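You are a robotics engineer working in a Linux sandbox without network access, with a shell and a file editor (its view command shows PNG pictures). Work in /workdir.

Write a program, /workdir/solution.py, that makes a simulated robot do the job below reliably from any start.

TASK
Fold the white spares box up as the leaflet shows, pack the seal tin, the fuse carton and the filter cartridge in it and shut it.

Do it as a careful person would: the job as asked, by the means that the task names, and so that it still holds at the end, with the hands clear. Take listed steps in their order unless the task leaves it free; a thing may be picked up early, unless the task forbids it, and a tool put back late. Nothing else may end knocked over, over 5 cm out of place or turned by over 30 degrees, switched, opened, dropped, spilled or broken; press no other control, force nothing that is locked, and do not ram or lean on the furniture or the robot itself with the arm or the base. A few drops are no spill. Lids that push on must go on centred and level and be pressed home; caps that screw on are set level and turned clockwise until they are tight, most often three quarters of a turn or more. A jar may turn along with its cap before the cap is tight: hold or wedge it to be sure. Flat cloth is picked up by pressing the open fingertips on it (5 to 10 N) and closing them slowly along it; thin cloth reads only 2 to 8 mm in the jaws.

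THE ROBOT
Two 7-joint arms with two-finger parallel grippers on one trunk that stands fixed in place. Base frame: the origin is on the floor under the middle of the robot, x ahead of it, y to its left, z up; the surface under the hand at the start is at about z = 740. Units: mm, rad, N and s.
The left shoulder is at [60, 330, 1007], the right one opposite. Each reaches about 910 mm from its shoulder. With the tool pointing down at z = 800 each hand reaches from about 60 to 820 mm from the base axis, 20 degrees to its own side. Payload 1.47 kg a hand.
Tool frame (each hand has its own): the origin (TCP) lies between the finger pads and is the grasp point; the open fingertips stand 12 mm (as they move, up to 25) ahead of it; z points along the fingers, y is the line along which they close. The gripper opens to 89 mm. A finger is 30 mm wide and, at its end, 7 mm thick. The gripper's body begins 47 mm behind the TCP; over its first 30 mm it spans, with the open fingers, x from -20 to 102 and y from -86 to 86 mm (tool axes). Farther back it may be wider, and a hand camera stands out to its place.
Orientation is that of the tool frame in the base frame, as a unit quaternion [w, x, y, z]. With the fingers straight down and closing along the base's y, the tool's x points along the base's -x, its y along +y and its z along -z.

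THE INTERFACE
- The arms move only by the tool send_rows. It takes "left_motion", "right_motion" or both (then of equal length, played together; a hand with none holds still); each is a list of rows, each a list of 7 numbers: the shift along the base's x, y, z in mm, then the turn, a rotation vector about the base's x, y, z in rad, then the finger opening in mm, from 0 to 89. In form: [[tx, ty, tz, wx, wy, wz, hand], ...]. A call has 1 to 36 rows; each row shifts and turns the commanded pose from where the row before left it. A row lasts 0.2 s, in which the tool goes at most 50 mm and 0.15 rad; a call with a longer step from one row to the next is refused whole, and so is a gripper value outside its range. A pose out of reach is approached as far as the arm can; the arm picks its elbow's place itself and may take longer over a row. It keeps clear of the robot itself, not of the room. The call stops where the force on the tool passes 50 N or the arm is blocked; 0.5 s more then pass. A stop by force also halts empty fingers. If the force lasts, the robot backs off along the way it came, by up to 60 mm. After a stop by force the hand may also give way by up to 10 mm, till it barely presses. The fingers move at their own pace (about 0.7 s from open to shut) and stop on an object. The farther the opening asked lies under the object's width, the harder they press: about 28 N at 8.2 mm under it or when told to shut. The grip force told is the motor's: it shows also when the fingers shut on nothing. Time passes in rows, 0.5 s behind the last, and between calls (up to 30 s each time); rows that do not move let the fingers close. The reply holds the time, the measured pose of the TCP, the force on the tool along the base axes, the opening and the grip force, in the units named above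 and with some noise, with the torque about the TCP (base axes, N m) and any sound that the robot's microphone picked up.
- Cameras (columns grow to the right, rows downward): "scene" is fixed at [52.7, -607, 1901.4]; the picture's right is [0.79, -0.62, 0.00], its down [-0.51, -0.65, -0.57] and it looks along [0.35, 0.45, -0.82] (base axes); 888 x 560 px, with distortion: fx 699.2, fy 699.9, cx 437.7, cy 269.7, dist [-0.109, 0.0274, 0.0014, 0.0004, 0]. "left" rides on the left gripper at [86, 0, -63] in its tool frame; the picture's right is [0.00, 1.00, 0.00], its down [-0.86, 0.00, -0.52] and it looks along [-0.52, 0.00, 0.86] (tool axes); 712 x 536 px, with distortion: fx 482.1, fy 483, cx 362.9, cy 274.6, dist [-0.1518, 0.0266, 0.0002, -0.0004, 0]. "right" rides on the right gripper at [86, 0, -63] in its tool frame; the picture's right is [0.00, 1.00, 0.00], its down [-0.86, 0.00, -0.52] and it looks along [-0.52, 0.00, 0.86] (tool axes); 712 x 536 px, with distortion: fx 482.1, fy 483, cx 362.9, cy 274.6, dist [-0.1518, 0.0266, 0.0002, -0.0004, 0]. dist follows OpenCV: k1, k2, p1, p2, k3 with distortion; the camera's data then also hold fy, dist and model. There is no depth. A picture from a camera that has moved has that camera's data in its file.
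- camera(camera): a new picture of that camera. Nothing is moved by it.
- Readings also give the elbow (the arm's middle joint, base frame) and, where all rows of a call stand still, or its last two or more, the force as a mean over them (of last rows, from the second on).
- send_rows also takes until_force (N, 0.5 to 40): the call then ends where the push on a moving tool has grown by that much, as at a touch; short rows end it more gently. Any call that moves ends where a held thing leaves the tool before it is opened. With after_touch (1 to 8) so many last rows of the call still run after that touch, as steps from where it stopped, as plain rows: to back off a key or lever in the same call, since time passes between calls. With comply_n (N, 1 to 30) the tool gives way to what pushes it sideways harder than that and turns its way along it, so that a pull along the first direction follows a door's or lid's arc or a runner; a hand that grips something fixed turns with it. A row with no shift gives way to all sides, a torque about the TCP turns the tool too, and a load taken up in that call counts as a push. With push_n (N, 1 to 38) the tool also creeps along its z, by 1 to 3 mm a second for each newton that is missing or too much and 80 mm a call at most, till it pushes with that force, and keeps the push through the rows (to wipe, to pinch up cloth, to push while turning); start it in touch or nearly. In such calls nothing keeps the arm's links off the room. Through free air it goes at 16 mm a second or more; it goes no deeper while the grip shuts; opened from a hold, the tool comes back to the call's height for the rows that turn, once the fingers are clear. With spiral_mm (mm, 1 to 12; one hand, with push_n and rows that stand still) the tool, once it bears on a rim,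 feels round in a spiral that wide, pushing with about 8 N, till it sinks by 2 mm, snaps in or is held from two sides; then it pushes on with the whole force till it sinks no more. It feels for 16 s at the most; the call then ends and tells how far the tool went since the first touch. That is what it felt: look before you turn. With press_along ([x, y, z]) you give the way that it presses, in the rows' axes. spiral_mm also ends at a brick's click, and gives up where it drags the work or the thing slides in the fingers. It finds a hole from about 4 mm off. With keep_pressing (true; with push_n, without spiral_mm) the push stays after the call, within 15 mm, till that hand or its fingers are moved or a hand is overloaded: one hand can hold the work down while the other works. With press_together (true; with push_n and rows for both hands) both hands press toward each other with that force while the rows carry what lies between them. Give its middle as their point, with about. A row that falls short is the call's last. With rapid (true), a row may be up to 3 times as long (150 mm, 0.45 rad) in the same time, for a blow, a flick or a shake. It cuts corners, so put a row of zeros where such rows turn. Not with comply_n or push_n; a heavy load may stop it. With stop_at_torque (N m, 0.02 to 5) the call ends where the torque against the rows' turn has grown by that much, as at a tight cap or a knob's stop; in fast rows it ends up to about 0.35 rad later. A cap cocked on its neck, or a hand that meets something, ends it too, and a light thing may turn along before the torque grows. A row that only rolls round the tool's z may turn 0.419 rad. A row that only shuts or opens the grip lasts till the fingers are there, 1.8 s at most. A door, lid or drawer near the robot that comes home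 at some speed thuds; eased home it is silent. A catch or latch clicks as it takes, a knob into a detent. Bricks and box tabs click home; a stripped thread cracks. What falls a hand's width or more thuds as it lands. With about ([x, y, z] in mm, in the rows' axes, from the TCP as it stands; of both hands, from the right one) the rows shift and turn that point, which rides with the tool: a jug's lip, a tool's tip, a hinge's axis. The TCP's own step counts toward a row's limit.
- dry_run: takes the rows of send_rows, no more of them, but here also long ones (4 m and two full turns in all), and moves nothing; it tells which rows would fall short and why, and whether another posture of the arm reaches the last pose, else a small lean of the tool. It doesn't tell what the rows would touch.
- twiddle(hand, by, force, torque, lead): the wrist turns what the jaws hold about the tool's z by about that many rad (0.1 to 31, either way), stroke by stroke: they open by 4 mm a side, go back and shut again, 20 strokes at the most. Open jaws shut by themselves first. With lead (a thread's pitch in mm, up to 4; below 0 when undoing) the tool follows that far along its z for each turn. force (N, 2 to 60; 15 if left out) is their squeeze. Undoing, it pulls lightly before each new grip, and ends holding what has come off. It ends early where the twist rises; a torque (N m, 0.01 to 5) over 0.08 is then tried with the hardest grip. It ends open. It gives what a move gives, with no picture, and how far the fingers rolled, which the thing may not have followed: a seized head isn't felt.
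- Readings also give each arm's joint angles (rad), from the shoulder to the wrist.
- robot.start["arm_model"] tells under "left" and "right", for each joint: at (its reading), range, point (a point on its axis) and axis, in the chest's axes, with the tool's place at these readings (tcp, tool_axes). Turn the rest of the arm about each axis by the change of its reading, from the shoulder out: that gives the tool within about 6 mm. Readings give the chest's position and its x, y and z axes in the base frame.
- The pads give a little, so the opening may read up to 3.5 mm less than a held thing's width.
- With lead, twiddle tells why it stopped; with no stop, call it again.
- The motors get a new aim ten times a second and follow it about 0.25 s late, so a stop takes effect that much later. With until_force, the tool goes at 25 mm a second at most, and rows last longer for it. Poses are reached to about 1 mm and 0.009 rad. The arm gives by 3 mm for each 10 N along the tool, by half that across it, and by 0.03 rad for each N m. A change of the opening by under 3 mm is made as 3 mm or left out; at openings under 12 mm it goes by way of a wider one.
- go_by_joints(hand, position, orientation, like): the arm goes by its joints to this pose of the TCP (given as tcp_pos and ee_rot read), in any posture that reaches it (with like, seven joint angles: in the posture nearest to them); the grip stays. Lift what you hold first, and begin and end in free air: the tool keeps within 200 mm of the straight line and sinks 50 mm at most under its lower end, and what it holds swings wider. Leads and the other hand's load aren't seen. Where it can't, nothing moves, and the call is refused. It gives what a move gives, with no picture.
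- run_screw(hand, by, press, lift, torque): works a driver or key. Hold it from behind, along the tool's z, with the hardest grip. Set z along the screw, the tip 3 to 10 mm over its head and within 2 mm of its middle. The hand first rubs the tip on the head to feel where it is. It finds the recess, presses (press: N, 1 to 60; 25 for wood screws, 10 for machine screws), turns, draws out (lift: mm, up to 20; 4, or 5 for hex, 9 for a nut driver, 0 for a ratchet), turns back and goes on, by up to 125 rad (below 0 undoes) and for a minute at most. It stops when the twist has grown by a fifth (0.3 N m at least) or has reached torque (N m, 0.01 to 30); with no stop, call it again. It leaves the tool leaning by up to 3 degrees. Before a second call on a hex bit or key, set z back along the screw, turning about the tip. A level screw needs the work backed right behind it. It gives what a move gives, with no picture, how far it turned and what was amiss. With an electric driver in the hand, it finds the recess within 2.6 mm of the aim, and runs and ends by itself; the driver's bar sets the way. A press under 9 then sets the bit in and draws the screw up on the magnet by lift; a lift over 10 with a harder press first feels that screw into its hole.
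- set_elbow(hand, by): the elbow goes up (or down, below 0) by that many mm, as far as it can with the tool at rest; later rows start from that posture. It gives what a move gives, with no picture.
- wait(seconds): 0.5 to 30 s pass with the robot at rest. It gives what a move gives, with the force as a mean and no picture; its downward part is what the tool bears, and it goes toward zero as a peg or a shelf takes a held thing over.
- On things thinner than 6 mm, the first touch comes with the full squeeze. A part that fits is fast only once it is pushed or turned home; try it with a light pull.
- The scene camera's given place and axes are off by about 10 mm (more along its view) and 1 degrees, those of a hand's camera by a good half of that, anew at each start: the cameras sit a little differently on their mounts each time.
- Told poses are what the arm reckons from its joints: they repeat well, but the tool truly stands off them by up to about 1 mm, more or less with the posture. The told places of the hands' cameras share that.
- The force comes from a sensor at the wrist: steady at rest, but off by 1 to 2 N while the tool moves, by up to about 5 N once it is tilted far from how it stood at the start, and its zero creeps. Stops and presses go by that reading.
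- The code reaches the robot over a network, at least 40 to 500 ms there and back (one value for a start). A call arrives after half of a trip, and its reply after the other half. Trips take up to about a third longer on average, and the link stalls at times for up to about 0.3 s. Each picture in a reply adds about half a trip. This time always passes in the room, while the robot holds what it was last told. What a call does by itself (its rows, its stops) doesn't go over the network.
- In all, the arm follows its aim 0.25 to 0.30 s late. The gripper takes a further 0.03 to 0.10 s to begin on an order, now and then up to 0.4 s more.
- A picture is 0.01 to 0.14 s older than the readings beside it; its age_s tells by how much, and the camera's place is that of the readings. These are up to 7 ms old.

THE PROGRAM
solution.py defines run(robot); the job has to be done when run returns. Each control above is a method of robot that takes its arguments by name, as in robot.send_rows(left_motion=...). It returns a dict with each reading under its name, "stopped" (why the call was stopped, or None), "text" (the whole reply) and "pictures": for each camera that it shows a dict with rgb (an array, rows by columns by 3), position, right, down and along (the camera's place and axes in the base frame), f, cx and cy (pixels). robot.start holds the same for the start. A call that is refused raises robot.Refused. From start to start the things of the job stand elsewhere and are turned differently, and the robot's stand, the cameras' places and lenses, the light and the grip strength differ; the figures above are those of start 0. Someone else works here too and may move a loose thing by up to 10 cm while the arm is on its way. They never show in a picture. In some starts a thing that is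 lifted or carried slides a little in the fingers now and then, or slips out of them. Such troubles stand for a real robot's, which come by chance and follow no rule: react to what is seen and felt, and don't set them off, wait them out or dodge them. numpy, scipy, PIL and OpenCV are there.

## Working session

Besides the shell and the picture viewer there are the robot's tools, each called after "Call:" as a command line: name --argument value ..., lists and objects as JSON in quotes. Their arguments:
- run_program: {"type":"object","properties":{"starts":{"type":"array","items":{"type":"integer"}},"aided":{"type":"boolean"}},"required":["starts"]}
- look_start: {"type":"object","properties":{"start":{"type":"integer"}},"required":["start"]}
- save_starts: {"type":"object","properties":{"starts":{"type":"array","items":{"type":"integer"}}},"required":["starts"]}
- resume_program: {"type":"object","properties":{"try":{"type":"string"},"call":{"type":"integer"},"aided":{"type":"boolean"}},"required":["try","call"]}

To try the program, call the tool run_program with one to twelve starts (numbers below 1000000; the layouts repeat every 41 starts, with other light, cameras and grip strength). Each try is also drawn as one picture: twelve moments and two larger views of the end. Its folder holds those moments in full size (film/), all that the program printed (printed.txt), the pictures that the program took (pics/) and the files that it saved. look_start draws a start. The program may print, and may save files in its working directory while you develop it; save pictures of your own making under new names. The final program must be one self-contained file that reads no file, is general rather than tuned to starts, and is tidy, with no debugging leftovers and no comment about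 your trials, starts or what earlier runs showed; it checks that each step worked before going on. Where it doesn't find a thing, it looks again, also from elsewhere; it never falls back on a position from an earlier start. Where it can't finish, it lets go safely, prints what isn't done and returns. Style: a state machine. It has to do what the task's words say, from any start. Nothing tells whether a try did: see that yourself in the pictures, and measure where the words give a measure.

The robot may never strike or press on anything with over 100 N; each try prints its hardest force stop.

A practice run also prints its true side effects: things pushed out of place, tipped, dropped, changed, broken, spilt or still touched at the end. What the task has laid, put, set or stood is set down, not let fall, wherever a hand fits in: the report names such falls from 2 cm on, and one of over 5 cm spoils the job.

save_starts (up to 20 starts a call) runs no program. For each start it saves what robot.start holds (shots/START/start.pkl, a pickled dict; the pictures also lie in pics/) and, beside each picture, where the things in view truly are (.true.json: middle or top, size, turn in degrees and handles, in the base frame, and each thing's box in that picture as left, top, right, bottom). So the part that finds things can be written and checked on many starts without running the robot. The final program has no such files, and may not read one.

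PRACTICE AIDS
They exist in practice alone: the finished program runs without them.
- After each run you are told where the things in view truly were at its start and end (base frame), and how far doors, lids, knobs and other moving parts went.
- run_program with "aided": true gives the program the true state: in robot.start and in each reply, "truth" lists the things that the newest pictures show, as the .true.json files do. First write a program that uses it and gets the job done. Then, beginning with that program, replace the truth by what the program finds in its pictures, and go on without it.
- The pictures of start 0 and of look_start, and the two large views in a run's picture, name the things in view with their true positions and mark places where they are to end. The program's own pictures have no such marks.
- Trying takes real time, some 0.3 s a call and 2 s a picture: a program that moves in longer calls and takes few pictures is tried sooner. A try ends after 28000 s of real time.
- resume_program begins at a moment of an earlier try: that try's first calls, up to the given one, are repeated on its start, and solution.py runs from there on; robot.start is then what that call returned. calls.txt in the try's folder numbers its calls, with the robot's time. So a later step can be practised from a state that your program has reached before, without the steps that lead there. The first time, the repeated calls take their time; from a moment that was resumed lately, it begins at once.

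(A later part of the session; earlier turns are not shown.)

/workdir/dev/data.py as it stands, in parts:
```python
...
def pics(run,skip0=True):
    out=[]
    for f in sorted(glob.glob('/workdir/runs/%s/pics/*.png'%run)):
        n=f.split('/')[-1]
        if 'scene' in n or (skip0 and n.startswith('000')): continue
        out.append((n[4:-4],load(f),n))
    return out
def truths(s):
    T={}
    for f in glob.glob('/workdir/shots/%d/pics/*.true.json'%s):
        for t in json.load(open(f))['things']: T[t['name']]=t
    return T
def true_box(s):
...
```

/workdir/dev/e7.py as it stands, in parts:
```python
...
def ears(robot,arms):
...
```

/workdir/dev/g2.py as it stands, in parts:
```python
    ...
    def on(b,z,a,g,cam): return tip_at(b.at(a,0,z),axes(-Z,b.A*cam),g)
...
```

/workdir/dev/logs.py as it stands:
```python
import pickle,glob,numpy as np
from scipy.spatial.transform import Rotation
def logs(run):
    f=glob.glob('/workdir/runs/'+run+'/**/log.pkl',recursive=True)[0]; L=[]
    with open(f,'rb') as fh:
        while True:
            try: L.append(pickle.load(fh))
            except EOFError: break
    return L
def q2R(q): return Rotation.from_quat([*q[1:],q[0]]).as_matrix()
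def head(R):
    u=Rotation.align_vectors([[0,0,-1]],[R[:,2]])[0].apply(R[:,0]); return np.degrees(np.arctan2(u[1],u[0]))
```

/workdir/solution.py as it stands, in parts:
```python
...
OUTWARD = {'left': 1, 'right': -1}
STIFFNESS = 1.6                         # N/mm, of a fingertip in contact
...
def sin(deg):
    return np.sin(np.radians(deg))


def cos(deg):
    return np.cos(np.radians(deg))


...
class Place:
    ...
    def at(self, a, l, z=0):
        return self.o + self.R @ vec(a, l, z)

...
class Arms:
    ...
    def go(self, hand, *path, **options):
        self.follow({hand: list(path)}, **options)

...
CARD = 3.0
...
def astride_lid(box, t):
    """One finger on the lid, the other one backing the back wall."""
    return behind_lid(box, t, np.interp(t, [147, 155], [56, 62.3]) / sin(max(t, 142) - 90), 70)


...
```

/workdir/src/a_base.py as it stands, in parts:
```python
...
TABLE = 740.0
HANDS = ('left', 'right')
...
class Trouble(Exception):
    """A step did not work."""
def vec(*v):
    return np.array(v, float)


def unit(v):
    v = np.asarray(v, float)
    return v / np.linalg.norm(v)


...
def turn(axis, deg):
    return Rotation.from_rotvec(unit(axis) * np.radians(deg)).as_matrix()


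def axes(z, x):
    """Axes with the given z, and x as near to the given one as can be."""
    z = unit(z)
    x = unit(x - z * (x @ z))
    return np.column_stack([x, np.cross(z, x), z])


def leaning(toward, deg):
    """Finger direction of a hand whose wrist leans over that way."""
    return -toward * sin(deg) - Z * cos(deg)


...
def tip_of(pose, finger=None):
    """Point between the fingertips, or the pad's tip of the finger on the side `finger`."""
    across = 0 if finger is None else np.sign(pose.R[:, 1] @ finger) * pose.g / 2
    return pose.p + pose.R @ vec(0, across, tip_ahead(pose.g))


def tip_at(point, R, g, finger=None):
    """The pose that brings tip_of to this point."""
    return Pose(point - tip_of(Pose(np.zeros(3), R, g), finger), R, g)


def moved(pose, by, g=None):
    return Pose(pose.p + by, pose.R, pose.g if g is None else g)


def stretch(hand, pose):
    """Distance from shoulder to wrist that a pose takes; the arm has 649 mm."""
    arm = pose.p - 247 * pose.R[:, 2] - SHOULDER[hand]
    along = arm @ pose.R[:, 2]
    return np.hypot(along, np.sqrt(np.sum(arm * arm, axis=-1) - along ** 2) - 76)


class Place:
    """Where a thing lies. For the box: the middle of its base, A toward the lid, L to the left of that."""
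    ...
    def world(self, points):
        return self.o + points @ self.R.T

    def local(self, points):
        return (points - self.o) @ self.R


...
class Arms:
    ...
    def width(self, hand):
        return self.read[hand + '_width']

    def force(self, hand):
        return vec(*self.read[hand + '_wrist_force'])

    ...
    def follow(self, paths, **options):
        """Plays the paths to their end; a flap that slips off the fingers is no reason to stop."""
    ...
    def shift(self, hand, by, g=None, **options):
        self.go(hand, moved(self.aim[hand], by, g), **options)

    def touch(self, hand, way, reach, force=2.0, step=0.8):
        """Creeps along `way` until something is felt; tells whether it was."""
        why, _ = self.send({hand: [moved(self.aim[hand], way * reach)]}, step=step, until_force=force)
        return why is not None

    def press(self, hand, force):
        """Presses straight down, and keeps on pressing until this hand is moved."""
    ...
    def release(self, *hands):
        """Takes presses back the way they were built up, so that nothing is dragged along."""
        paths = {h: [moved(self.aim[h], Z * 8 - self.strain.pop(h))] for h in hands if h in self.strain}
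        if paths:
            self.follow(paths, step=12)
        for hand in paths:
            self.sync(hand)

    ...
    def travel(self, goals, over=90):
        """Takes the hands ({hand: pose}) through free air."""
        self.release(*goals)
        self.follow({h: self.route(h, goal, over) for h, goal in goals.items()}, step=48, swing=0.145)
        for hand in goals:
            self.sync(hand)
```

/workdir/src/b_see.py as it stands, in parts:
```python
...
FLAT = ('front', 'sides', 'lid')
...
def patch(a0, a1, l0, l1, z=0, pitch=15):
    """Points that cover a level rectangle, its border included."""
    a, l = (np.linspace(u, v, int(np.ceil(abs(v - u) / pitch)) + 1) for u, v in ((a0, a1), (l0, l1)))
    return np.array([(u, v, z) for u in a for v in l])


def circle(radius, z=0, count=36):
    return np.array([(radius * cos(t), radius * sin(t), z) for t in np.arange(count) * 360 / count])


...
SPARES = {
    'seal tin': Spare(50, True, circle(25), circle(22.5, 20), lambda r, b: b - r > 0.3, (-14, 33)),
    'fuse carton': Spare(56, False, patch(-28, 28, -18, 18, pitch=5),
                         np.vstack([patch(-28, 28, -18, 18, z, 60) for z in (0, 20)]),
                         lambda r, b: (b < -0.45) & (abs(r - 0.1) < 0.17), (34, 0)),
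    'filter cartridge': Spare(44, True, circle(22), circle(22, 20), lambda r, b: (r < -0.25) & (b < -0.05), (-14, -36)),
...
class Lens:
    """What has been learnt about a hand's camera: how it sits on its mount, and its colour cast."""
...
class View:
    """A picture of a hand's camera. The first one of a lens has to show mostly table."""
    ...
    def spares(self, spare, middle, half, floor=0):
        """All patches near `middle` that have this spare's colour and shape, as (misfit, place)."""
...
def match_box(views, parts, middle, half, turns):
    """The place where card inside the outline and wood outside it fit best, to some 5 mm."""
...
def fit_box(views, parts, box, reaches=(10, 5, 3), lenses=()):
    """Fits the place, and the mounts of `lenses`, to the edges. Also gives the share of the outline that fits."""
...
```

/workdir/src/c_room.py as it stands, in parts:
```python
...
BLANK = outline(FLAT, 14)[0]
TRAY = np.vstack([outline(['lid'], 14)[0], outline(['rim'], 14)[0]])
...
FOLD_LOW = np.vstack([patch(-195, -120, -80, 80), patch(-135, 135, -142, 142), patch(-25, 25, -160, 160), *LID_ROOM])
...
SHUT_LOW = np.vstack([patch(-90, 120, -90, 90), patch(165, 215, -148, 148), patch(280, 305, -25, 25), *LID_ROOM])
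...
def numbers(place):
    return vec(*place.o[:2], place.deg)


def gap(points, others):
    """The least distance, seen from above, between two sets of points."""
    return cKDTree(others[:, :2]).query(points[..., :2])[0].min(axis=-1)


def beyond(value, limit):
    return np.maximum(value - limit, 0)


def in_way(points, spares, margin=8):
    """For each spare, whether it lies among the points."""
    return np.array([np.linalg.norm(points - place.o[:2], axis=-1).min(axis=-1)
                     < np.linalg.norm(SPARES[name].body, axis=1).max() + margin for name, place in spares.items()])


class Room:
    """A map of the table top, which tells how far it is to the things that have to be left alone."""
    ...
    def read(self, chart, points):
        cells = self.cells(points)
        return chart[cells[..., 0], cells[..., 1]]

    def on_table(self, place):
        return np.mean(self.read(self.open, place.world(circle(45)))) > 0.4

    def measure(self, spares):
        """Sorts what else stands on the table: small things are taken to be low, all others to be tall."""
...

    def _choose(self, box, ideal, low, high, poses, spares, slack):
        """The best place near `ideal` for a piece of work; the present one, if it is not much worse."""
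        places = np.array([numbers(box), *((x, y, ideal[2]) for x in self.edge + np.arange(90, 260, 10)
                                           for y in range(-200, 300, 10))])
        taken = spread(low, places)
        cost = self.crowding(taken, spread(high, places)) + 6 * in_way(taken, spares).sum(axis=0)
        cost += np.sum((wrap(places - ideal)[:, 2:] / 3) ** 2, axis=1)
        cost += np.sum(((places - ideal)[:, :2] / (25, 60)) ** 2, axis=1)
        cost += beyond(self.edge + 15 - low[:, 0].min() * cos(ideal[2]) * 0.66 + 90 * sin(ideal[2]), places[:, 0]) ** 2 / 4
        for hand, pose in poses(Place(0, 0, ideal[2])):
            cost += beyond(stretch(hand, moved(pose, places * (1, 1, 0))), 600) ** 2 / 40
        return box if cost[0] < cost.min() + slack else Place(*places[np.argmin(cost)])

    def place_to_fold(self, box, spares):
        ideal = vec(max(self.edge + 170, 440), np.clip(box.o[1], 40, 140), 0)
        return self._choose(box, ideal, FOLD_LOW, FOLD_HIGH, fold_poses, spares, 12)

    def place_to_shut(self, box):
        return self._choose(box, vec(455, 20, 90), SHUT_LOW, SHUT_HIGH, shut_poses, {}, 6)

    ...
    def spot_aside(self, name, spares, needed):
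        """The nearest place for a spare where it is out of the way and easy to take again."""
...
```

View /workdir/tmp/layouts.png

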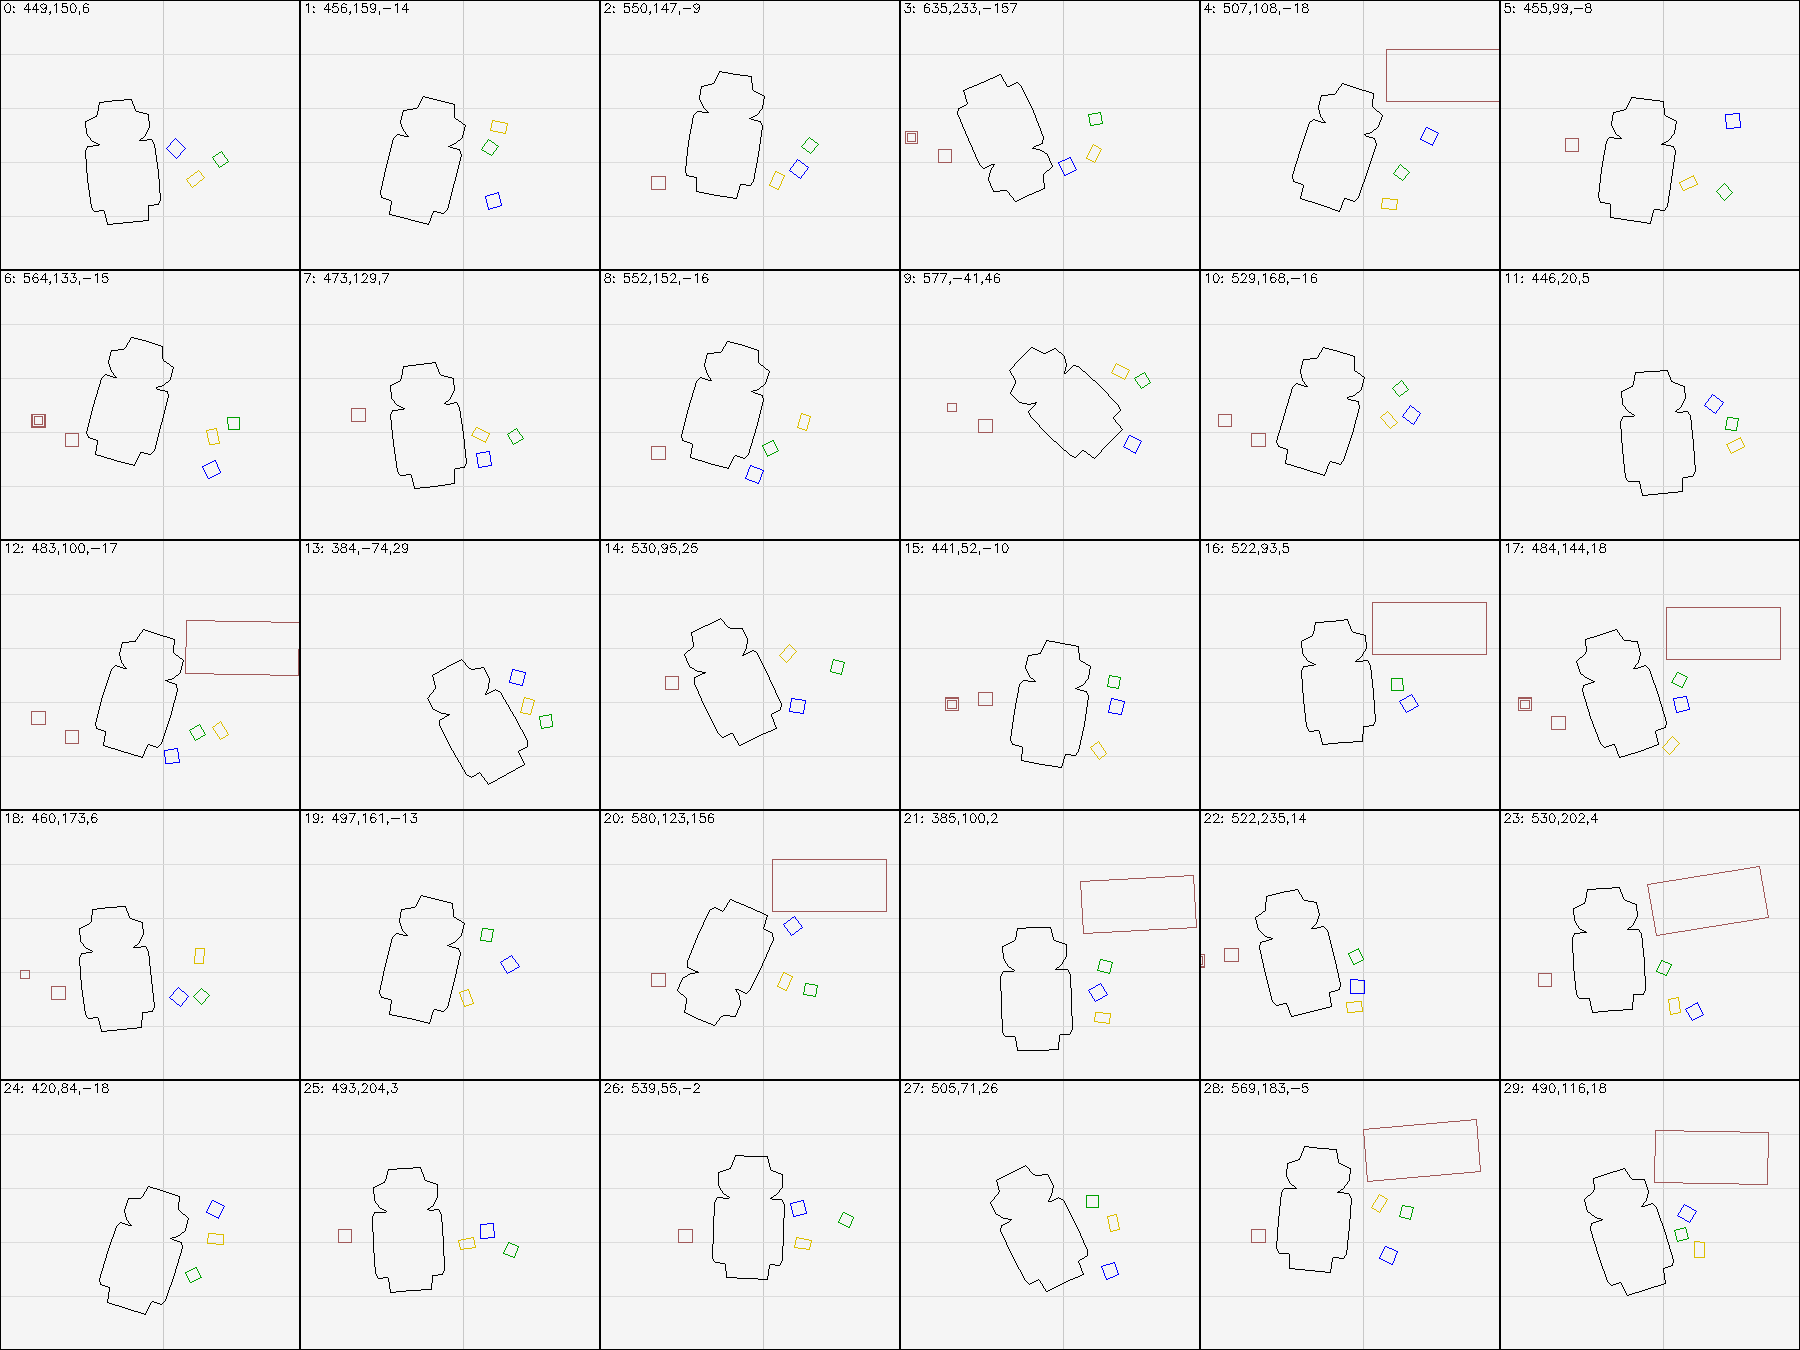

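```bash
cd /workdir && cat > dev/v5.py <<'EOF'
import sys,time; sys.path.insert(0,'/workdir/dev')
from data import *
exec(open('/workdir/src/a_base.py').read()+open('/workdir/src/b_see.py').read()+open('/workdir/src/c_room.py').read())
for s in range(11):
    L={h:Lens() for h in HANDS}; T=truths(s); t0=time.time()
    V=[View(c,L[h]) for h,c,n in pics('045_start%d'%s)]
    b=match_box(V,FLAT,vec(540,60,TABLE),300,range(-180,180,4))
    b,sh=fit_box(V,FLAT,b,(14,7,4),list(L.values())); b,sh=fit_box(V,FLAT,b,(5,3),list(L.values()))
    room=Room(V,b)
    print(s,np.round(numbers(b)-true_box(s),1),round(sh,2),'edge',room.edge,'t%.1f'%(time.time()-t0))
    for name,sp in SPARES.items():
        line=''
        for i,v in enumerate(V):
            F=[(m,p) for m,p in v.spares(sp,vec(520,-100,0),420) if room.on_table(p)]
            if F:
                m,p=min(F,key=lambda f:f[0]); e=p.o[:2]-T[name]['centre'][:2]
                line+=' [%d m%.1f e%.0f,%.0f%s]'%(i,m,*e,'' if sp.round else ' d%.0f'%((p.deg-T[name]['yaw']+90)%180-90))
        print('   ',name[:4],line)
EOF
python dev/v5.py
```

```text
0 [ 0.5 -0.3  0.2] 1.0 edge 256.0 t1.2
    seal  [0 m0.4 e2,3] [1 m0.5 e0,1] [2 m0.5 e2,2] [3 m0.2 e1,3] [4 m0.4 e-0,2] [5 m0.3 e-1,3]
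    fuse  [0 m4.5 e3,6 d6] [2 m1.3 e3,1 d2] [3 m1.5 e3,3 d2] [4 m6.8 e8,-1 d-16] [5 m1.7 e1,2 d2]
    filt  [1 m0.3 e1,2] [2 m1.1 e3,3]
1 [1.5 0.1 0. ] 0.88 edge 308.0 t1.3
    seal  [0 m0.6 e2,3] [2 m0.6 e3,2] [3 m0.5 e3,4] [5 m0.3 e2,4]
    fuse  [0 m6.5 e1,12 d-80] [1 m0.6 e1,1 d0] [2 m7.3 e-9,5 d2] [3 m6.6 e-3,12 d-6] [4 m7.7 e-1,13 d2] [5 m5.5 e-8,5 d2]
    filt  [0 m0.7 e1,5] [1 m0.4 e0,1] [2 m0.9 e0,4] [3 m2.1 e-1,7] [4 m0.7 e-2,3] [5 m0.8 e-2,5]
2 [-0.7 -0.7  0.2] 1.0 edge 256.0 t1.0
    seal  [1 m5.4 e7,-2] [2 m0.6 e1,1] [3 m0.2 e-0,3] [4 m1.0 e2,2] [5 m0.3 e1,1]
    fuse  [0 m1.3 e1,1 d4] [2 m1.0 e2,0 d0] [5 m4.1 e3,-3 d6]
    filt  [1 m0.4 e0,-0] [2 m0.9 e0,3] [5 m3.3 e0,7]
3 [-1.5 -0.   0.2] 0.99 edge 356.0 t0.9
    seal  [0 m0.3 e2,2] [1 m3.3 e4,3] [2 m0.3 e2,2] [3 m2.0 e2,2] [4 m0.5 e1,4] [5 m0.6 e1,3]
    fuse  [0 m1.3 e2,3 d2] [1 m5.9 e8,-2 d0] [2 m1.2 e2,2 d2] [3 m1.7 e1,4 d2] [4 m1.5 e1,4 d0] [5 m1.3 e-0,5 d2]
    filt  [0 m0.7 e0,6] [1 m0.7 e-1,2] [3 m2.8 e-5,10] [4 m2.8 e-4,7]
4 [ 0.5 -0.9 -0.1] 1.0 edge 304.0 t1.2
    seal  [1 m0.5 e1,0] [2 m1.8 e0,5] [3 m3.0 e-134,106] [5 m3.7 e-135,106]
    fuse  [0 m3.2 e3,1 d3] [2 m1.8 e2,1 d1] [3 m1.0 e2,1 d1] [5 m1.3 e2,2 d-1]
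    filt  [1 m0.4 e3,-1] [2 m0.5 e1,4] [3 m0.5 e1,3] [4 m2.7 e-1,5] [5 m1.1 e0,4]
5 [-0.5  0.3 -0.2] 0.88 edge 304.0 t1.3
    seal  [1 m0.5 e-2,2]
    fuse  [0 m1.6 e-1,2 d-1] [2 m1.7 e-1,2 d1] [3 m1.8 e-1,2 d-1] [5 m1.7 e-1,2 d-1]
    filt  [1 m0.5 e2,3]
6 [-1.  -0.8  0. ] 1.0 edge 304.0 t1.5
    seal  [2 m0.5 e2,-0]
    fuse  [1 m11.8 e19,4 d89] [2 m1.2 e0,-1 d1]
    filt  [1 m0.5 e0,3]
7 [1.  0.2 0.2] 0.91 edge 304.0 t1.2
    seal  [0 m0.4 e3,2] [2 m0.5 e3,1] [3 m0.9 e3,2] [5 m0.5 e1,2]
    fuse  [0 m1.1 e2,2 d0] [2 m1.3 e2,2 d0] [3 m1.5 e2,3 d0] [4 m1.4 e1,3 d2] [5 m0.9 e0,3 d0]
    filt  [1 m0.4 e2,2] [2 m0.9 e3,3]
8 [-0.7 -1.2 -0. ] 1.0 edge 256.0 t1.1
    seal  [2 m0.5 e3,0] [3 m4.3 e-3,1] [4 m2.2 e-0,-2]
    fuse  [1 m0.6 e0,-0 d2] [2 m1.0 e0,1 d0] [3 m7.4 e-4,11 d18] [5 m5.7 e-0,9 d8]
    filt  [0 m0.5 e1,2] [1 m0.5 e1,-2] [2 m0.6 e1,2] [3 m0.5 e1,2] [4 m0.4 e1,-1] [5 m0.7 e0,1]
9 [-0.6  1.6  0.1] 1.0 edge 356.0 t1.0
    seal  [1 m2.9 e233,-34]
    fuse  [1 m1.5 e-1,2 d2]
    filt  [1 m0.4 e-2,5]
10 [-0.1 -1.5  0.2] 1.0 edge 304.0 t1.2
    seal  [1 m0.4 e1,1] [2 m0.6 e-0,1] [5 m4.2 e1,9]
    fuse  [0 m1.7 e0,1 d0] [1 m1.1 e0,-0 d0] [2 m1.5 e-0,1 d-2] [3 m1.4 e-1,2 d0] [4 m1.5 e-1,2 d2] [5 m1.0 e-0,2 d0]
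    filt  [1 m1.0 e-2,-0] [3 m4.6 e-4,9]
```

```bash
cd /workdir && cat > src/d_fold.py <<'EOF'


# ---------------------------------------------------------------- folding the tray
# The blank lies with its lid away from the robot. One hand holds it down, the other one folds.

MID = CARD / 2                          # height of the creases over the table
HAND_AT = {1: 'left', -1: 'right'}


class Flap(namedtuple('Flap', 'hinge out length camera')):
    """A point under a panel's crease, the way out to its edge, and the camera's side of the hand that folds it."""

    def pad(self, out, z, lean, g, finger=1):
        """The tip of the outer (or, with -1, the inner) pad at this place beside the crease."""
        R = axes(leaning(self.out, lean), self.camera)
        return tip_at(self.hinge + self.out * out + Z * z, R, g, self.out * finger)

    def above(self):
        return self.pad(self.length + 5, 25, 5, 45)


def over_hold(point, toward, lean, camera, g):
    return tip_at(point + Z * 25, axes(leaning(toward, lean), camera), g)


def hold(arms, hand, force):
    """Comes down from a pose of over_hold and keeps the card pressed."""
    arms.shift(hand, -Z * 13, step=12)
    arms.press(hand, force)


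def bear_on(arms, hand, way, push, free):
    """Moves on along `way` until the finger pushes with about that force."""
    for _ in range(4):
        felt = (free - arms.force(hand)) @ way
        if abs(felt - push) < 1.2:
            return
        arms.shift(hand, way * np.clip((push - felt) / STIFFNESS, -4, 5), step=2)


def roll_up(arms, hand, flap):
    """Takes the pad, and by friction the edge that it bears on, up round the flap's crease."""
    start = tip_of(arms.aim[hand], flap.out) - flap.hinge
    radius, floor, g = start @ flap.out, start[2], arms.aim[hand].g
    arms.go(hand, *(flap.pad(radius * cos(t), floor + radius * sin(t), 5 + t / 4, g) for t in range(5, 51, 5)), step=6)
    return floor


def lift_flap(arms, hand, flap, push=10):
    """Lays a pad against the edge of a flap that lies flat, and rolls it up."""
    arms.go(hand, flap.pad(flap.length + 5, 4, 5, 45), step=12)
    free = arms.force(hand)
    arms.touch(hand, -Z, 7)
    arms.shift(hand, -flap.out * (5 + push / STIFFNESS), step=2.5)
    bear_on(arms, hand, -flap.out, push, free)
    return roll_up(arms, hand, flap), free


def fold_over(arms, hand, flap, top, g=45):
    """Lets a lifted flap sink back, gets under its edge and pushes it round to the angle `top`."""
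    r = flap.length

    def pushing(t):
        lean = np.interp(t, [40, 90, 150], [10, 18, 28])
        under = np.interp(t, [20, 80, 110, 150], [11, 14, 13, 6])
        if t > 90 - lean:
            out, z = (r - under) * cos(t), (r - under) * sin(t)
        else:
            out, z = r * cos(t) - under * sin(lean), r * sin(t) - under * cos(lean)
        return flap.pad(out + MID * sin(t), max(3.5, MID + z - MID * cos(t)), lean, np.interp(t, [90, 130], [g, 14]))

    arms.go(hand, flap.pad(r * cos(50) + 10, r * sin(50) + 6, 15, g), flap.pad(r + 8, 30, 10, g),
            flap.pad(r + 6, 3.5, 10, g), step=14)
    arms.go(hand, *map(pushing, range(10, min(top, 140) + 1, 10)), step=8)
    if top > 140:
        arms.go(hand, pushing(top), step=2)


def stand_up(arms, hand, flap, top):
    """Folds a flat flap so far over that it springs back to about upright."""
    lift_flap(arms, hand, flap)
    fold_over(arms, hand, flap, top)
    r = flap.length
    arms.go(hand, flap.pad(-22, r - 14, 25, 20), flap.pad(2, r - 5, 20, 45), flap.pad(22, r + 8, 20, 45), step=12)


def side_wall(box, side):
    return Flap(box.at(0, side * 81.5), box.L * side, 49.5, box.A)


def over_base(box, side):
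    """Where the other hand holds while this side is worked on."""
    return over_hold(box.at(0, -side * 12), -box.L * side, 25, -box.L * side, 50)


def at_ear(box, side, end, along, inward, back=0):
    """The inner pad's tip beside an ear's crease, with the outer finger just outside the side wall."""
    out = box.L * side
    g = max(12, (inward + 7) / cos(22))
    point = box.at(end * (63 + along), side * (81.5 - inward), max(8, 3.5 + g * sin(22)))
    R = axes(leaning(out, 22), box.A)
    return tip_at(point - R[:, 2] * back, R, g, -out)


def over_ear(box, side, end):
    return at_ear(box, side, end, 56, -36, 65)


def fold_ear(arms, box, side, end):
    """Sweeps an ear round with the inner finger, while the outer one backs the side wall."""
    sweep = [(56, -10), (54, 6), (47, 20), (37, 30), (22, 37), (0, 37), (-22, 31), (-38, 23)]
    for path, step in (([(56, -36, 2)], 15), (sweep, 9), ([(-38, 34), (-20, 40), (-20, 40, 55)], 14)):
        arms.go(HAND_AT[side], *(at_ear(box, side, end, *p) for p in path), step=step)


def straighten(arms, box, side):
    """Pushes a side wall upright again, which its ears have levered outward."""
    path = [(30, 60), (24, 35), (0, 35), (20, 38), (24, 70)]
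    arms.go(HAND_AT[side], *(side_wall(box, side).pad(*p, 20, 30) for p in path), step=15)


def inner_wall(box):
    return Flap(box.at(-118, 0), -box.A, 52.5, -box.L)


def front_wall(box):
    return Flap(box.at(-66.5, 0), -box.A, 58, -box.L)


def behind_front(box):
    """Where the left hand holds while the front wall is raised."""
    return over_hold(box.at(32, 0), box.A, 30, box.L, 0)


def raise_front(arms, box):
    """Creases the top of the front wall, then the wall's foot."""
    wall = front_wall(box)
    floor, free = lift_flap(arms, 'right', inner_wall(box), 8)
    fold_over(arms, 'right', inner_wall(box), 110)
    arms.go('right', wall.pad(63, 34, 8, 65), wall.pad(63, 5, 5, 65), step=9)
    arms.go('right', wall.pad(63, floor + 0.3, 5, 65), step=2)
    arms.shift('right', box.A * 9, step=2.5)
    bear_on(arms, 'right', box.A, 9, free)
    roll_up(arms, 'right', wall)
    fold_over(arms, 'right', wall, 90, 65)
    arms.go('right', wall.pad(45, 45, 20, 65), wall.pad(60, 100, 20, 65), step=15)


def on_back_ears(box, z, g):
    return tip_at(box.at(68, 0, z), axes(leaning(box.A, 15), box.A), g)


def hold_sides(arms, box):
    """Presses both back ears down, which stands the sides upright and levels the front ears."""
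    arms.go('left', on_back_ears(box, 60, 89), step=12)
    arms.go('left', on_back_ears(box, 55, 86), on_back_ears(box, 49.5, 70), step=1.5)
    arms.press('left', 13)


def before_front(box):
    return front_wall(box).pad(66, 112, 25, 60, -1)


def on_front_wall(box, z, g, a=-62.5, l=0):
    return tip_at(box.at(a, l, z), axes(-Z, -box.L), g)


def roll_front(arms, box):
    """Rolls the inner wall over the ears with one finger, while the other one backs the front wall."""
    def inner(out, z, lean, g):
        return front_wall(box).pad(out, z, lean, g, -1)

    def round_crease(t, r):
        out, z = -8 - r * cos(t) - MID * sin(t), 53 - r * sin(t) + MID * cos(t)
        lean = np.interp(t, [0, 30, 65], [30, 22, 0])
        return inner(out, z, lean, (2.5 - out) / cos(lean))

    arms.go('right', inner(66, 74, 25, 60), step=25)
    arms.go('right', *(inner(*p, 28, 62) for p in [(48, 74), (24, 78), (0, 78), (-25, 75), (-44, 68)]), step=7)
    arms.go('right', *(round_crease(t, min(43, 44 - t / 10)) for t in range(-10, 61, 10)), step=5)
    squeeze = [(-31, 19, 34), (-33, 13, 36), (-35, 6, 38), (-27, 6, 30), (-20, 6, 22), (-4.5, 6, 0)]
    arms.go('right', *(inner(out, z, 0, g) for out, z, g in squeeze), step=3, rest=2)
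    if arms.width('right') > 13:
        raise Trouble('the inner wall did not come down')


def lock_front(arms, box):
    """Presses the wall's top until the tabs click into their slots."""
    arms.go('right', on_front_wall(box, 8, 25), rest=2)
    arms.go('right', on_front_wall(box, 70, 25), on_front_wall(box, 62, 0, -61), on_front_wall(box, 57, 0, -61),
            step=12, rest=2)
    arms.press('right', 24)
    arms.release('right')


def fold_poses(box):
    """The poses in folding that take the longest reach."""
    for side in (1, -1):
        yield HAND_AT[side], over_ear(box, side, 1)
        yield HAND_AT[side], at_ear(box, side, 1, 47, 20)
        yield HAND_AT[-side], over_base(box, side)
    yield 'left', behind_front(box)
    yield 'left', on_back_ears(box, 80, 89)
    yield 'right', over_spare(box.at(34, 0), box.deg, 56, 70)
EOF
cat > src/e_lid.py <<'EOF'


# ---------------------------------------------------------------- the lid
# The tray stands with its lid to the robot's left. The right hand holds it, the left one works the lid.

def wing(box, side):
    return Flap(box.at(191, side * 75), box.L * side, 43.5, box.A)


def tuck(box):
    return Flap(box.at(237, 0), box.A, 42, -box.L)


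def over_lid(box):
    """Where the right hand holds while the wings and the tuck are creased."""
    return over_hold(box.at(135, 0), -box.A, 30, -box.A, 56)


def crease_tuck(arms, box):
    """Creases the tuck only so far that it clears the table and still glides into the box."""
    lift_flap(arms, 'left', tuck(box))
    fold_over(arms, 'left', tuck(box), 100)
    arms.go('left', tuck(box).pad(30, 45, 15, 45), tuck(box).pad(32, 70, 15, 45), step=14)


def pinch_front(arms, box, l=0):
    arms.go('right', on_front_wall(box, 31, 32, l=l), step=12)
    arms.go('right', on_front_wall(box, 31, 0, l=l), rest=3)
    if not 6 < arms.width('right') < 14:
        raise Trouble('the front wall is not between the fingers')


def unpinch(arms):
    arms.shift('right', 0 * Z, 32, rest=1)
    arms.shift('right', Z * 40, step=20)


def on_wing(box, t, g, back=0):
    """The hand round the near wing, when lid and back wall have swung up together by t degrees."""
    swing = turn(-box.L, t)
    R = swing @ axes(leaning(box.A, 45), box.A)
    point = box.at(66.5, 0, MID) + swing @ (box.A * 108 + box.L * 75 + Z * 21)
    return tip_at(point - R[:, 2] * back, R, 3)._replace(g=g)


def swing_lid(arms, box):
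    """Creases the foot of the back wall, so that the lid comes to rest off the table."""
    arms.go('left', on_wing(box, 0, 30), step=12)
    arms.go('left', on_wing(box, 0, 0), rest=3)
    if not 1.5 < arms.width('left') < 6:
        raise Trouble('the wing is not between the fingers')
    arms.go('left', *(on_wing(box, t, 0) for t in (10, 20, 30, 40, 50, 58, 64, 55, 45, 35, 27)), step=12, swing=0.1)
    arms.go('left', on_wing(box, 27, 30), rest=1)
    arms.go('left', on_wing(box, 27, 30, 60), step=15)


def stick(box, a, z, lean, g=0):
    """The leading edge of the left hand's finger that faces the front wall, at this place."""
    R = axes(leaning(box.A, lean), -box.L)
    return tip_at(box.at(a, 0, z) + R[:, 1] * np.sign(R[:, 1] @ box.A) * 7, R, g, -box.A)


def behind_lid(box, t, r, g=0):
    """That fingertip on the outside of the lid, r from its crease, when it has swung by t degrees."""
    wall = min(t, 90)
    lean = np.interp(t, [50, 90], [45, 35])
    a = 66.5 + 51 * cos(wall) + r * cos(t) + MID * sin(t)
    z = MID + 51 * sin(wall) + r * sin(t) - MID * cos(t)
    if t + lean < 90:
        under = 119.5 - r
        a, z = a + under * (cos(t) - sin(lean)), z + under * (sin(t) - cos(lean))
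    return stick(box, a, z, lean, g)


def astride_lid(box, t):
    """One finger on the lid, the other one backing the back wall."""
    return behind_lid(box, t, np.interp(t, [147, 155], [56, 62.3]) / sin(max(t, 142) - 90), 70)


def thumb(box, a, z, lean, edge=1):
    """The right hand's fingers at the front, with the inner (or, with -1, outer) edge of their tips at this place."""
    R = axes(leaning(-box.A, lean), -box.A)
    return tip_at(box.at(a, 0, z) + R[:, 0] * 15 * edge, R, 40)


def bring_lid_over(arms, box):
    """Pushes the lid up and over from behind, until its wings have entered the tray."""
    arms.travel({'right': thumb(box, -63.5, 78, 40, -1), 'left': stick(box, 268, 70, 45)}, over=170)
    hold(arms, 'right', 20)
    rise = [(24, 102), (35, 100), (45, 102), (60, 106), (75, 110), (90, 112), (100, 112)]
    arms.go('left', stick(box, 240, 48, 45), *(behind_lid(box, *p) for p in rise), step=15)
    arms.go('left', *(behind_lid(box, *p) for p in [(102, 90, 25), (104, 70, 50), (106, 65, 70)]),
            astride_lid(box, 120), astride_lid(box, 132), step=12)
    arms.release('right')
    arms.go('right', thumb(box, -110, 85, 30), thumb(box, -115, 115, 12), step=20)
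    arms.go('left', *(astride_lid(box, t) for t in (140, 148, 155)), step=8)


def tuck_in(arms, box):
    """Bends the tuck back and lowers the lid, until the tuck's edge is behind the front wall."""
    bend = [(-76, 115), (-66.5, 95), (-62, 88), (-55, 83), (-47, 80), (-40, 79)]
    arms.go('right', *(thumb(box, *p, 12) for p in bend), step=8)
    arms.follow({'left': [astride_lid(box, t) for t in (159, 163, 167)],
                 'right': [thumb(box, *p, 12) for p in [(-41, 71), (-42, 63), (-43, 55)]]}, step=4)
    arms.go('right', thumb(box, -62, 59, 12), thumb(box, -85, 62, 12), step=10)
    arms.shift('left', Z * 45 + box.A * 15, step=10)


def press_lid(arms, box):
    arms.travel({'right': thumb(box, -25, 100, 0), 'left': moved(arms.aim['left'], box.A * 80 + Z * 30)}, over=100)
    arms.touch('right', -Z, 48.5, force=18, step=4)
    arms.shift('right', Z * 60, step=10)


def shut_poses(box):
    """The poses in shutting that take the longest reach."""
    yield 'right', over_lid(box)
    yield 'right', on_front_wall(box, 70, 32, l=-55)
    yield 'right', thumb(box, -25, 100, 0)
    yield 'left', wing(box, -1).above()
    yield 'left', astride_lid(box, 167)


# ---------------------------------------------------------------- carrying and dragging

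def over_spare(point, heading, width, z, g=None):
    """The hand upright, so that its tips stand z over the point once they have shut to this width."""
    return tip_at(point + Z * z, axes(-Z, turn(Z, heading) @ X), width)._replace(g=width - 9 if g is None else g)


def finger_room(name, place, heading, others):
    """How far the open fingers round a spare stay from the points of other things."""
    inner = SPARES[name].width / 2 + 6
    fingers = np.vstack([patch(-15, 15, side * inner, side * (inner + 11), pitch=5) for side in (1, -1)])
    return gap(Place(*place.o[:2], heading).world(fingers), others)


def on_blank(hand, place, middle, z):
    """Shut fingers over the blank at `place`, set so that they stand well when it is at `middle`."""
    point = middle.o + Y * 95 * OUTWARD[hand]
    toward = unit((SHOULDER[hand] - point) * (1, 1, 0))
    R = axes(leaning(toward, 20), np.cross(toward, Z) * OUTWARD[hand])
    return tip_at(place.world(middle.local(point)) + Z * z, place.R @ middle.R.T @ R, 0)


def slide_blank(arms, way):
    """Presses both hands on the blank and leads it through these places."""
    middle = Place(*np.mean([numbers(way[0]), numbers(way[-1])], axis=0))
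    for hand in HANDS:
        hold(arms, hand, 10)
    offset = {h: arms.aim[h].p - on_blank(h, way[0], middle, 0).p for h in HANDS}
    arms.follow({h: [moved(on_blank(h, place, middle, 0), offset[h]) for place in way[1:]] for h in HANDS},
                step=14, swing=0.08)
    arms.release(*HANDS)
EOF
python - <<'EOF'
import re
p='/workdir/src/c_room.py'; s=open(p).read()
s=s.replace("def _choose(self, box, ideal, low, high, poses, spares, slack):","def _choose(self, box, ideal, inset, low, high, poses, spares, slack):")
s=s.replace("        cost += beyond(self.edge + 15 - low[:, 0].min() * cos(ideal[2]) * 0.66 + 90 * sin(ideal[2]), places[:, 0]) ** 2 / 4\n","        cost += beyond(self.edge + inset, places[:, 0]) ** 2 / 4\n")
s=s.replace("self._choose(box, ideal, FOLD_LOW,","self._choose(box, ideal, 145, FOLD_LOW,").replace("self._choose(box, vec(455, 20, 90), SHUT_LOW,","self._choose(box, vec(455, 20, 90), 130, SHUT_LOW,")
open(p,'w').write(s)
EOF
cat > dev/v6.py <<'EOF'
import sys,time; sys.path.insert(0,'/workdir/dev')
from data import *
exec(''.join(open(f).read() for f in sorted(glob.glob('/workdir/src/[a-e]_*.py'))))
tiles=[]
for s in range(11):
    L={h:Lens() for h in HANDS}; T=truths(s); t0=time.time()
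    V=[View(c,L[h]) for h,c,n in pics('045_start%d'%s)]
    b=Place(*true_box(s)); b,sh=fit_box(V,FLAT,b,(14,7,4),list(L.values()))
    room=Room(V,b)
    spares={n:Place(*T[n]['centre'][:2],T[n]['yaw']) for n in SPARES}
    room.measure(spares); t0=time.time()
    g=room.place_to_fold(b,spares); t1=time.time()
    way=[] if g is b else room.way(b,g,BLANK,spares); t2=time.time()
    needed=np.vstack([g.world(FOLD_LOW),*(p.world(BLANK) for p in way)])
    iw=in_way(needed[:,:2],spares)
    sh=room.place_to_shut(g); way2=room.way(g,sh,TRAY,{}) if 0 else []
    print(s,'edge',room.edge,numbers(b).round(),'->',numbers(g).round(),'inway',iw,'stretch',[int(stretch(h,p)) for h,p in fold_poses(g)],'shut',numbers(sh),[int(stretch(h,p)) for h,p in shut_poses(sh)],'t %.1f %.1f'%(t1-t0,t2-t1))
    im=np.full(room.open.shape+(3,),255,np.uint8); im[room.to_any<=0]=(200,200,150); im[room.to_tall<=0]=(120,120,120)
    im=cv2.resize(im,None,fx=2,fy=2,interpolation=cv2.INTER_NEAREST)
    def dots(P,c):
        for q in P: cv2.circle(im,tuple(((q[:2]-room.level[0,0,:2])/2)[::-1].astype(int)),1,c,-1)
    for p in way[::3]: dots(p.world(BLANK),(200,200,255))
    dots(b.world(BLANK),(0,0,0)); dots(g.world(BLANK),(0,0,255)); dots(sh.world(TRAY),(0,160,0))
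    for (n,p),w in zip(spares.items(),iw):
        dots(p.world(SPARES[n].body),(255,0,0))
        if w: dots(room.spot_aside(n,spares,needed).world(SPARES[n].body),(255,0,255))
    tiles.append(im[160:560,40:640][::-1,::-1])
tiles.append(tiles[0]*0)
cv2.imwrite('/workdir/tmp/a.png',np.vstack([np.hstack(tiles[i:i+3]) for i in range(0,12,3)]))
EOF
python dev/v6.py
```

```text
0 edge 256.0 [449. 150.   6.] -> [449. 150.   6.] inway [False False False] stretch [415, 403, 463, 513, 531, 304, 512, 482, 571] shut [456.  20.  90.] [458, 464, 439, 459, 338] t 0.1 0.0
1 edge 308.0 [457. 159. -14.] -> [478. 140.   0.] inway [False False False] stretch [467, 452, 468, 506, 529, 347, 549, 517, 580] shut [458.  20.  90.] [459, 466, 440, 461, 340] t 0.1 0.1
2 edge 256.0 [549. 146.  -9.] -> [436. 160.   0.] inway [False False False] stretch [428, 410, 451, 477, 504, 302, 503, 472, 567] shut [456.  20.  90.] [458, 464, 439, 459, 338] t 0.1 0.1
3 edge 356.0 [ 633.  233. -157.] -> [516. 130.   0.] inway [ True False False] stretch [503, 490, 491, 538, 558, 386, 588, 556, 600] shut [486.  20.  90.] [480, 490, 462, 488, 367] t 0.1 0.3
4 edge 304.0 [507. 107. -18.] -> [474. 110.   0.] inway [False False False] stretch [460, 449, 446, 492, 511, 348, 555, 524, 556] shut [454. -10.  90.] [437, 447, 420, 465, 347] t 0.1 0.1
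5 edge 304.0 [455.  99.  -8.] -> [474. 100.   0.] inway [False False False] stretch [460, 450, 440, 489, 507, 351, 559, 527, 549] shut [454. -10.  90.] [437, 447, 420, 465, 347] t 0.1 0.1
6 edge 304.0 [563. 132. -15.] -> [474. 130.   0.] inway [False False False] stretch [462, 448, 458, 499, 521, 344, 549, 517, 570] shut [454. -10.  90.] [437, 447, 420, 465, 347] t 0.1 0.1
7 edge 304.0 [474. 129.   7.] -> [474. 140.   0.] inway [False False False] stretch [463, 448, 465, 503, 526, 343, 545, 513, 577] shut [454.  20.  90.] [457, 463, 437, 457, 336] t 0.1 0.1
8 edge 256.0 [551. 151. -16.] -> [416. 170.   0.] inway [ True False False] stretch [411, 390, 444, 463, 493, 281, 481, 450, 562] shut [446.  20.  90.] [451, 456, 431, 450, 329] t 0.1 0.1
9 edge 356.0 [576. -40.  46.] -> [506.  70.   0.] inway [False False False] stretch [491, 486, 449, 510, 524, 390, 599, 568, 553] shut [486. -60.  90.] [432, 454, 421, 510, 396] t 0.1 0.1
10 edge 304.0 [528. 166. -16.] -> [474. 140.   0.] inway [False False False] stretch [463, 448, 465, 503, 526, 343, 545, 513, 577] shut [454.  20.  90.] [457, 463, 437, 457, 336] t 0.1 0.1
```

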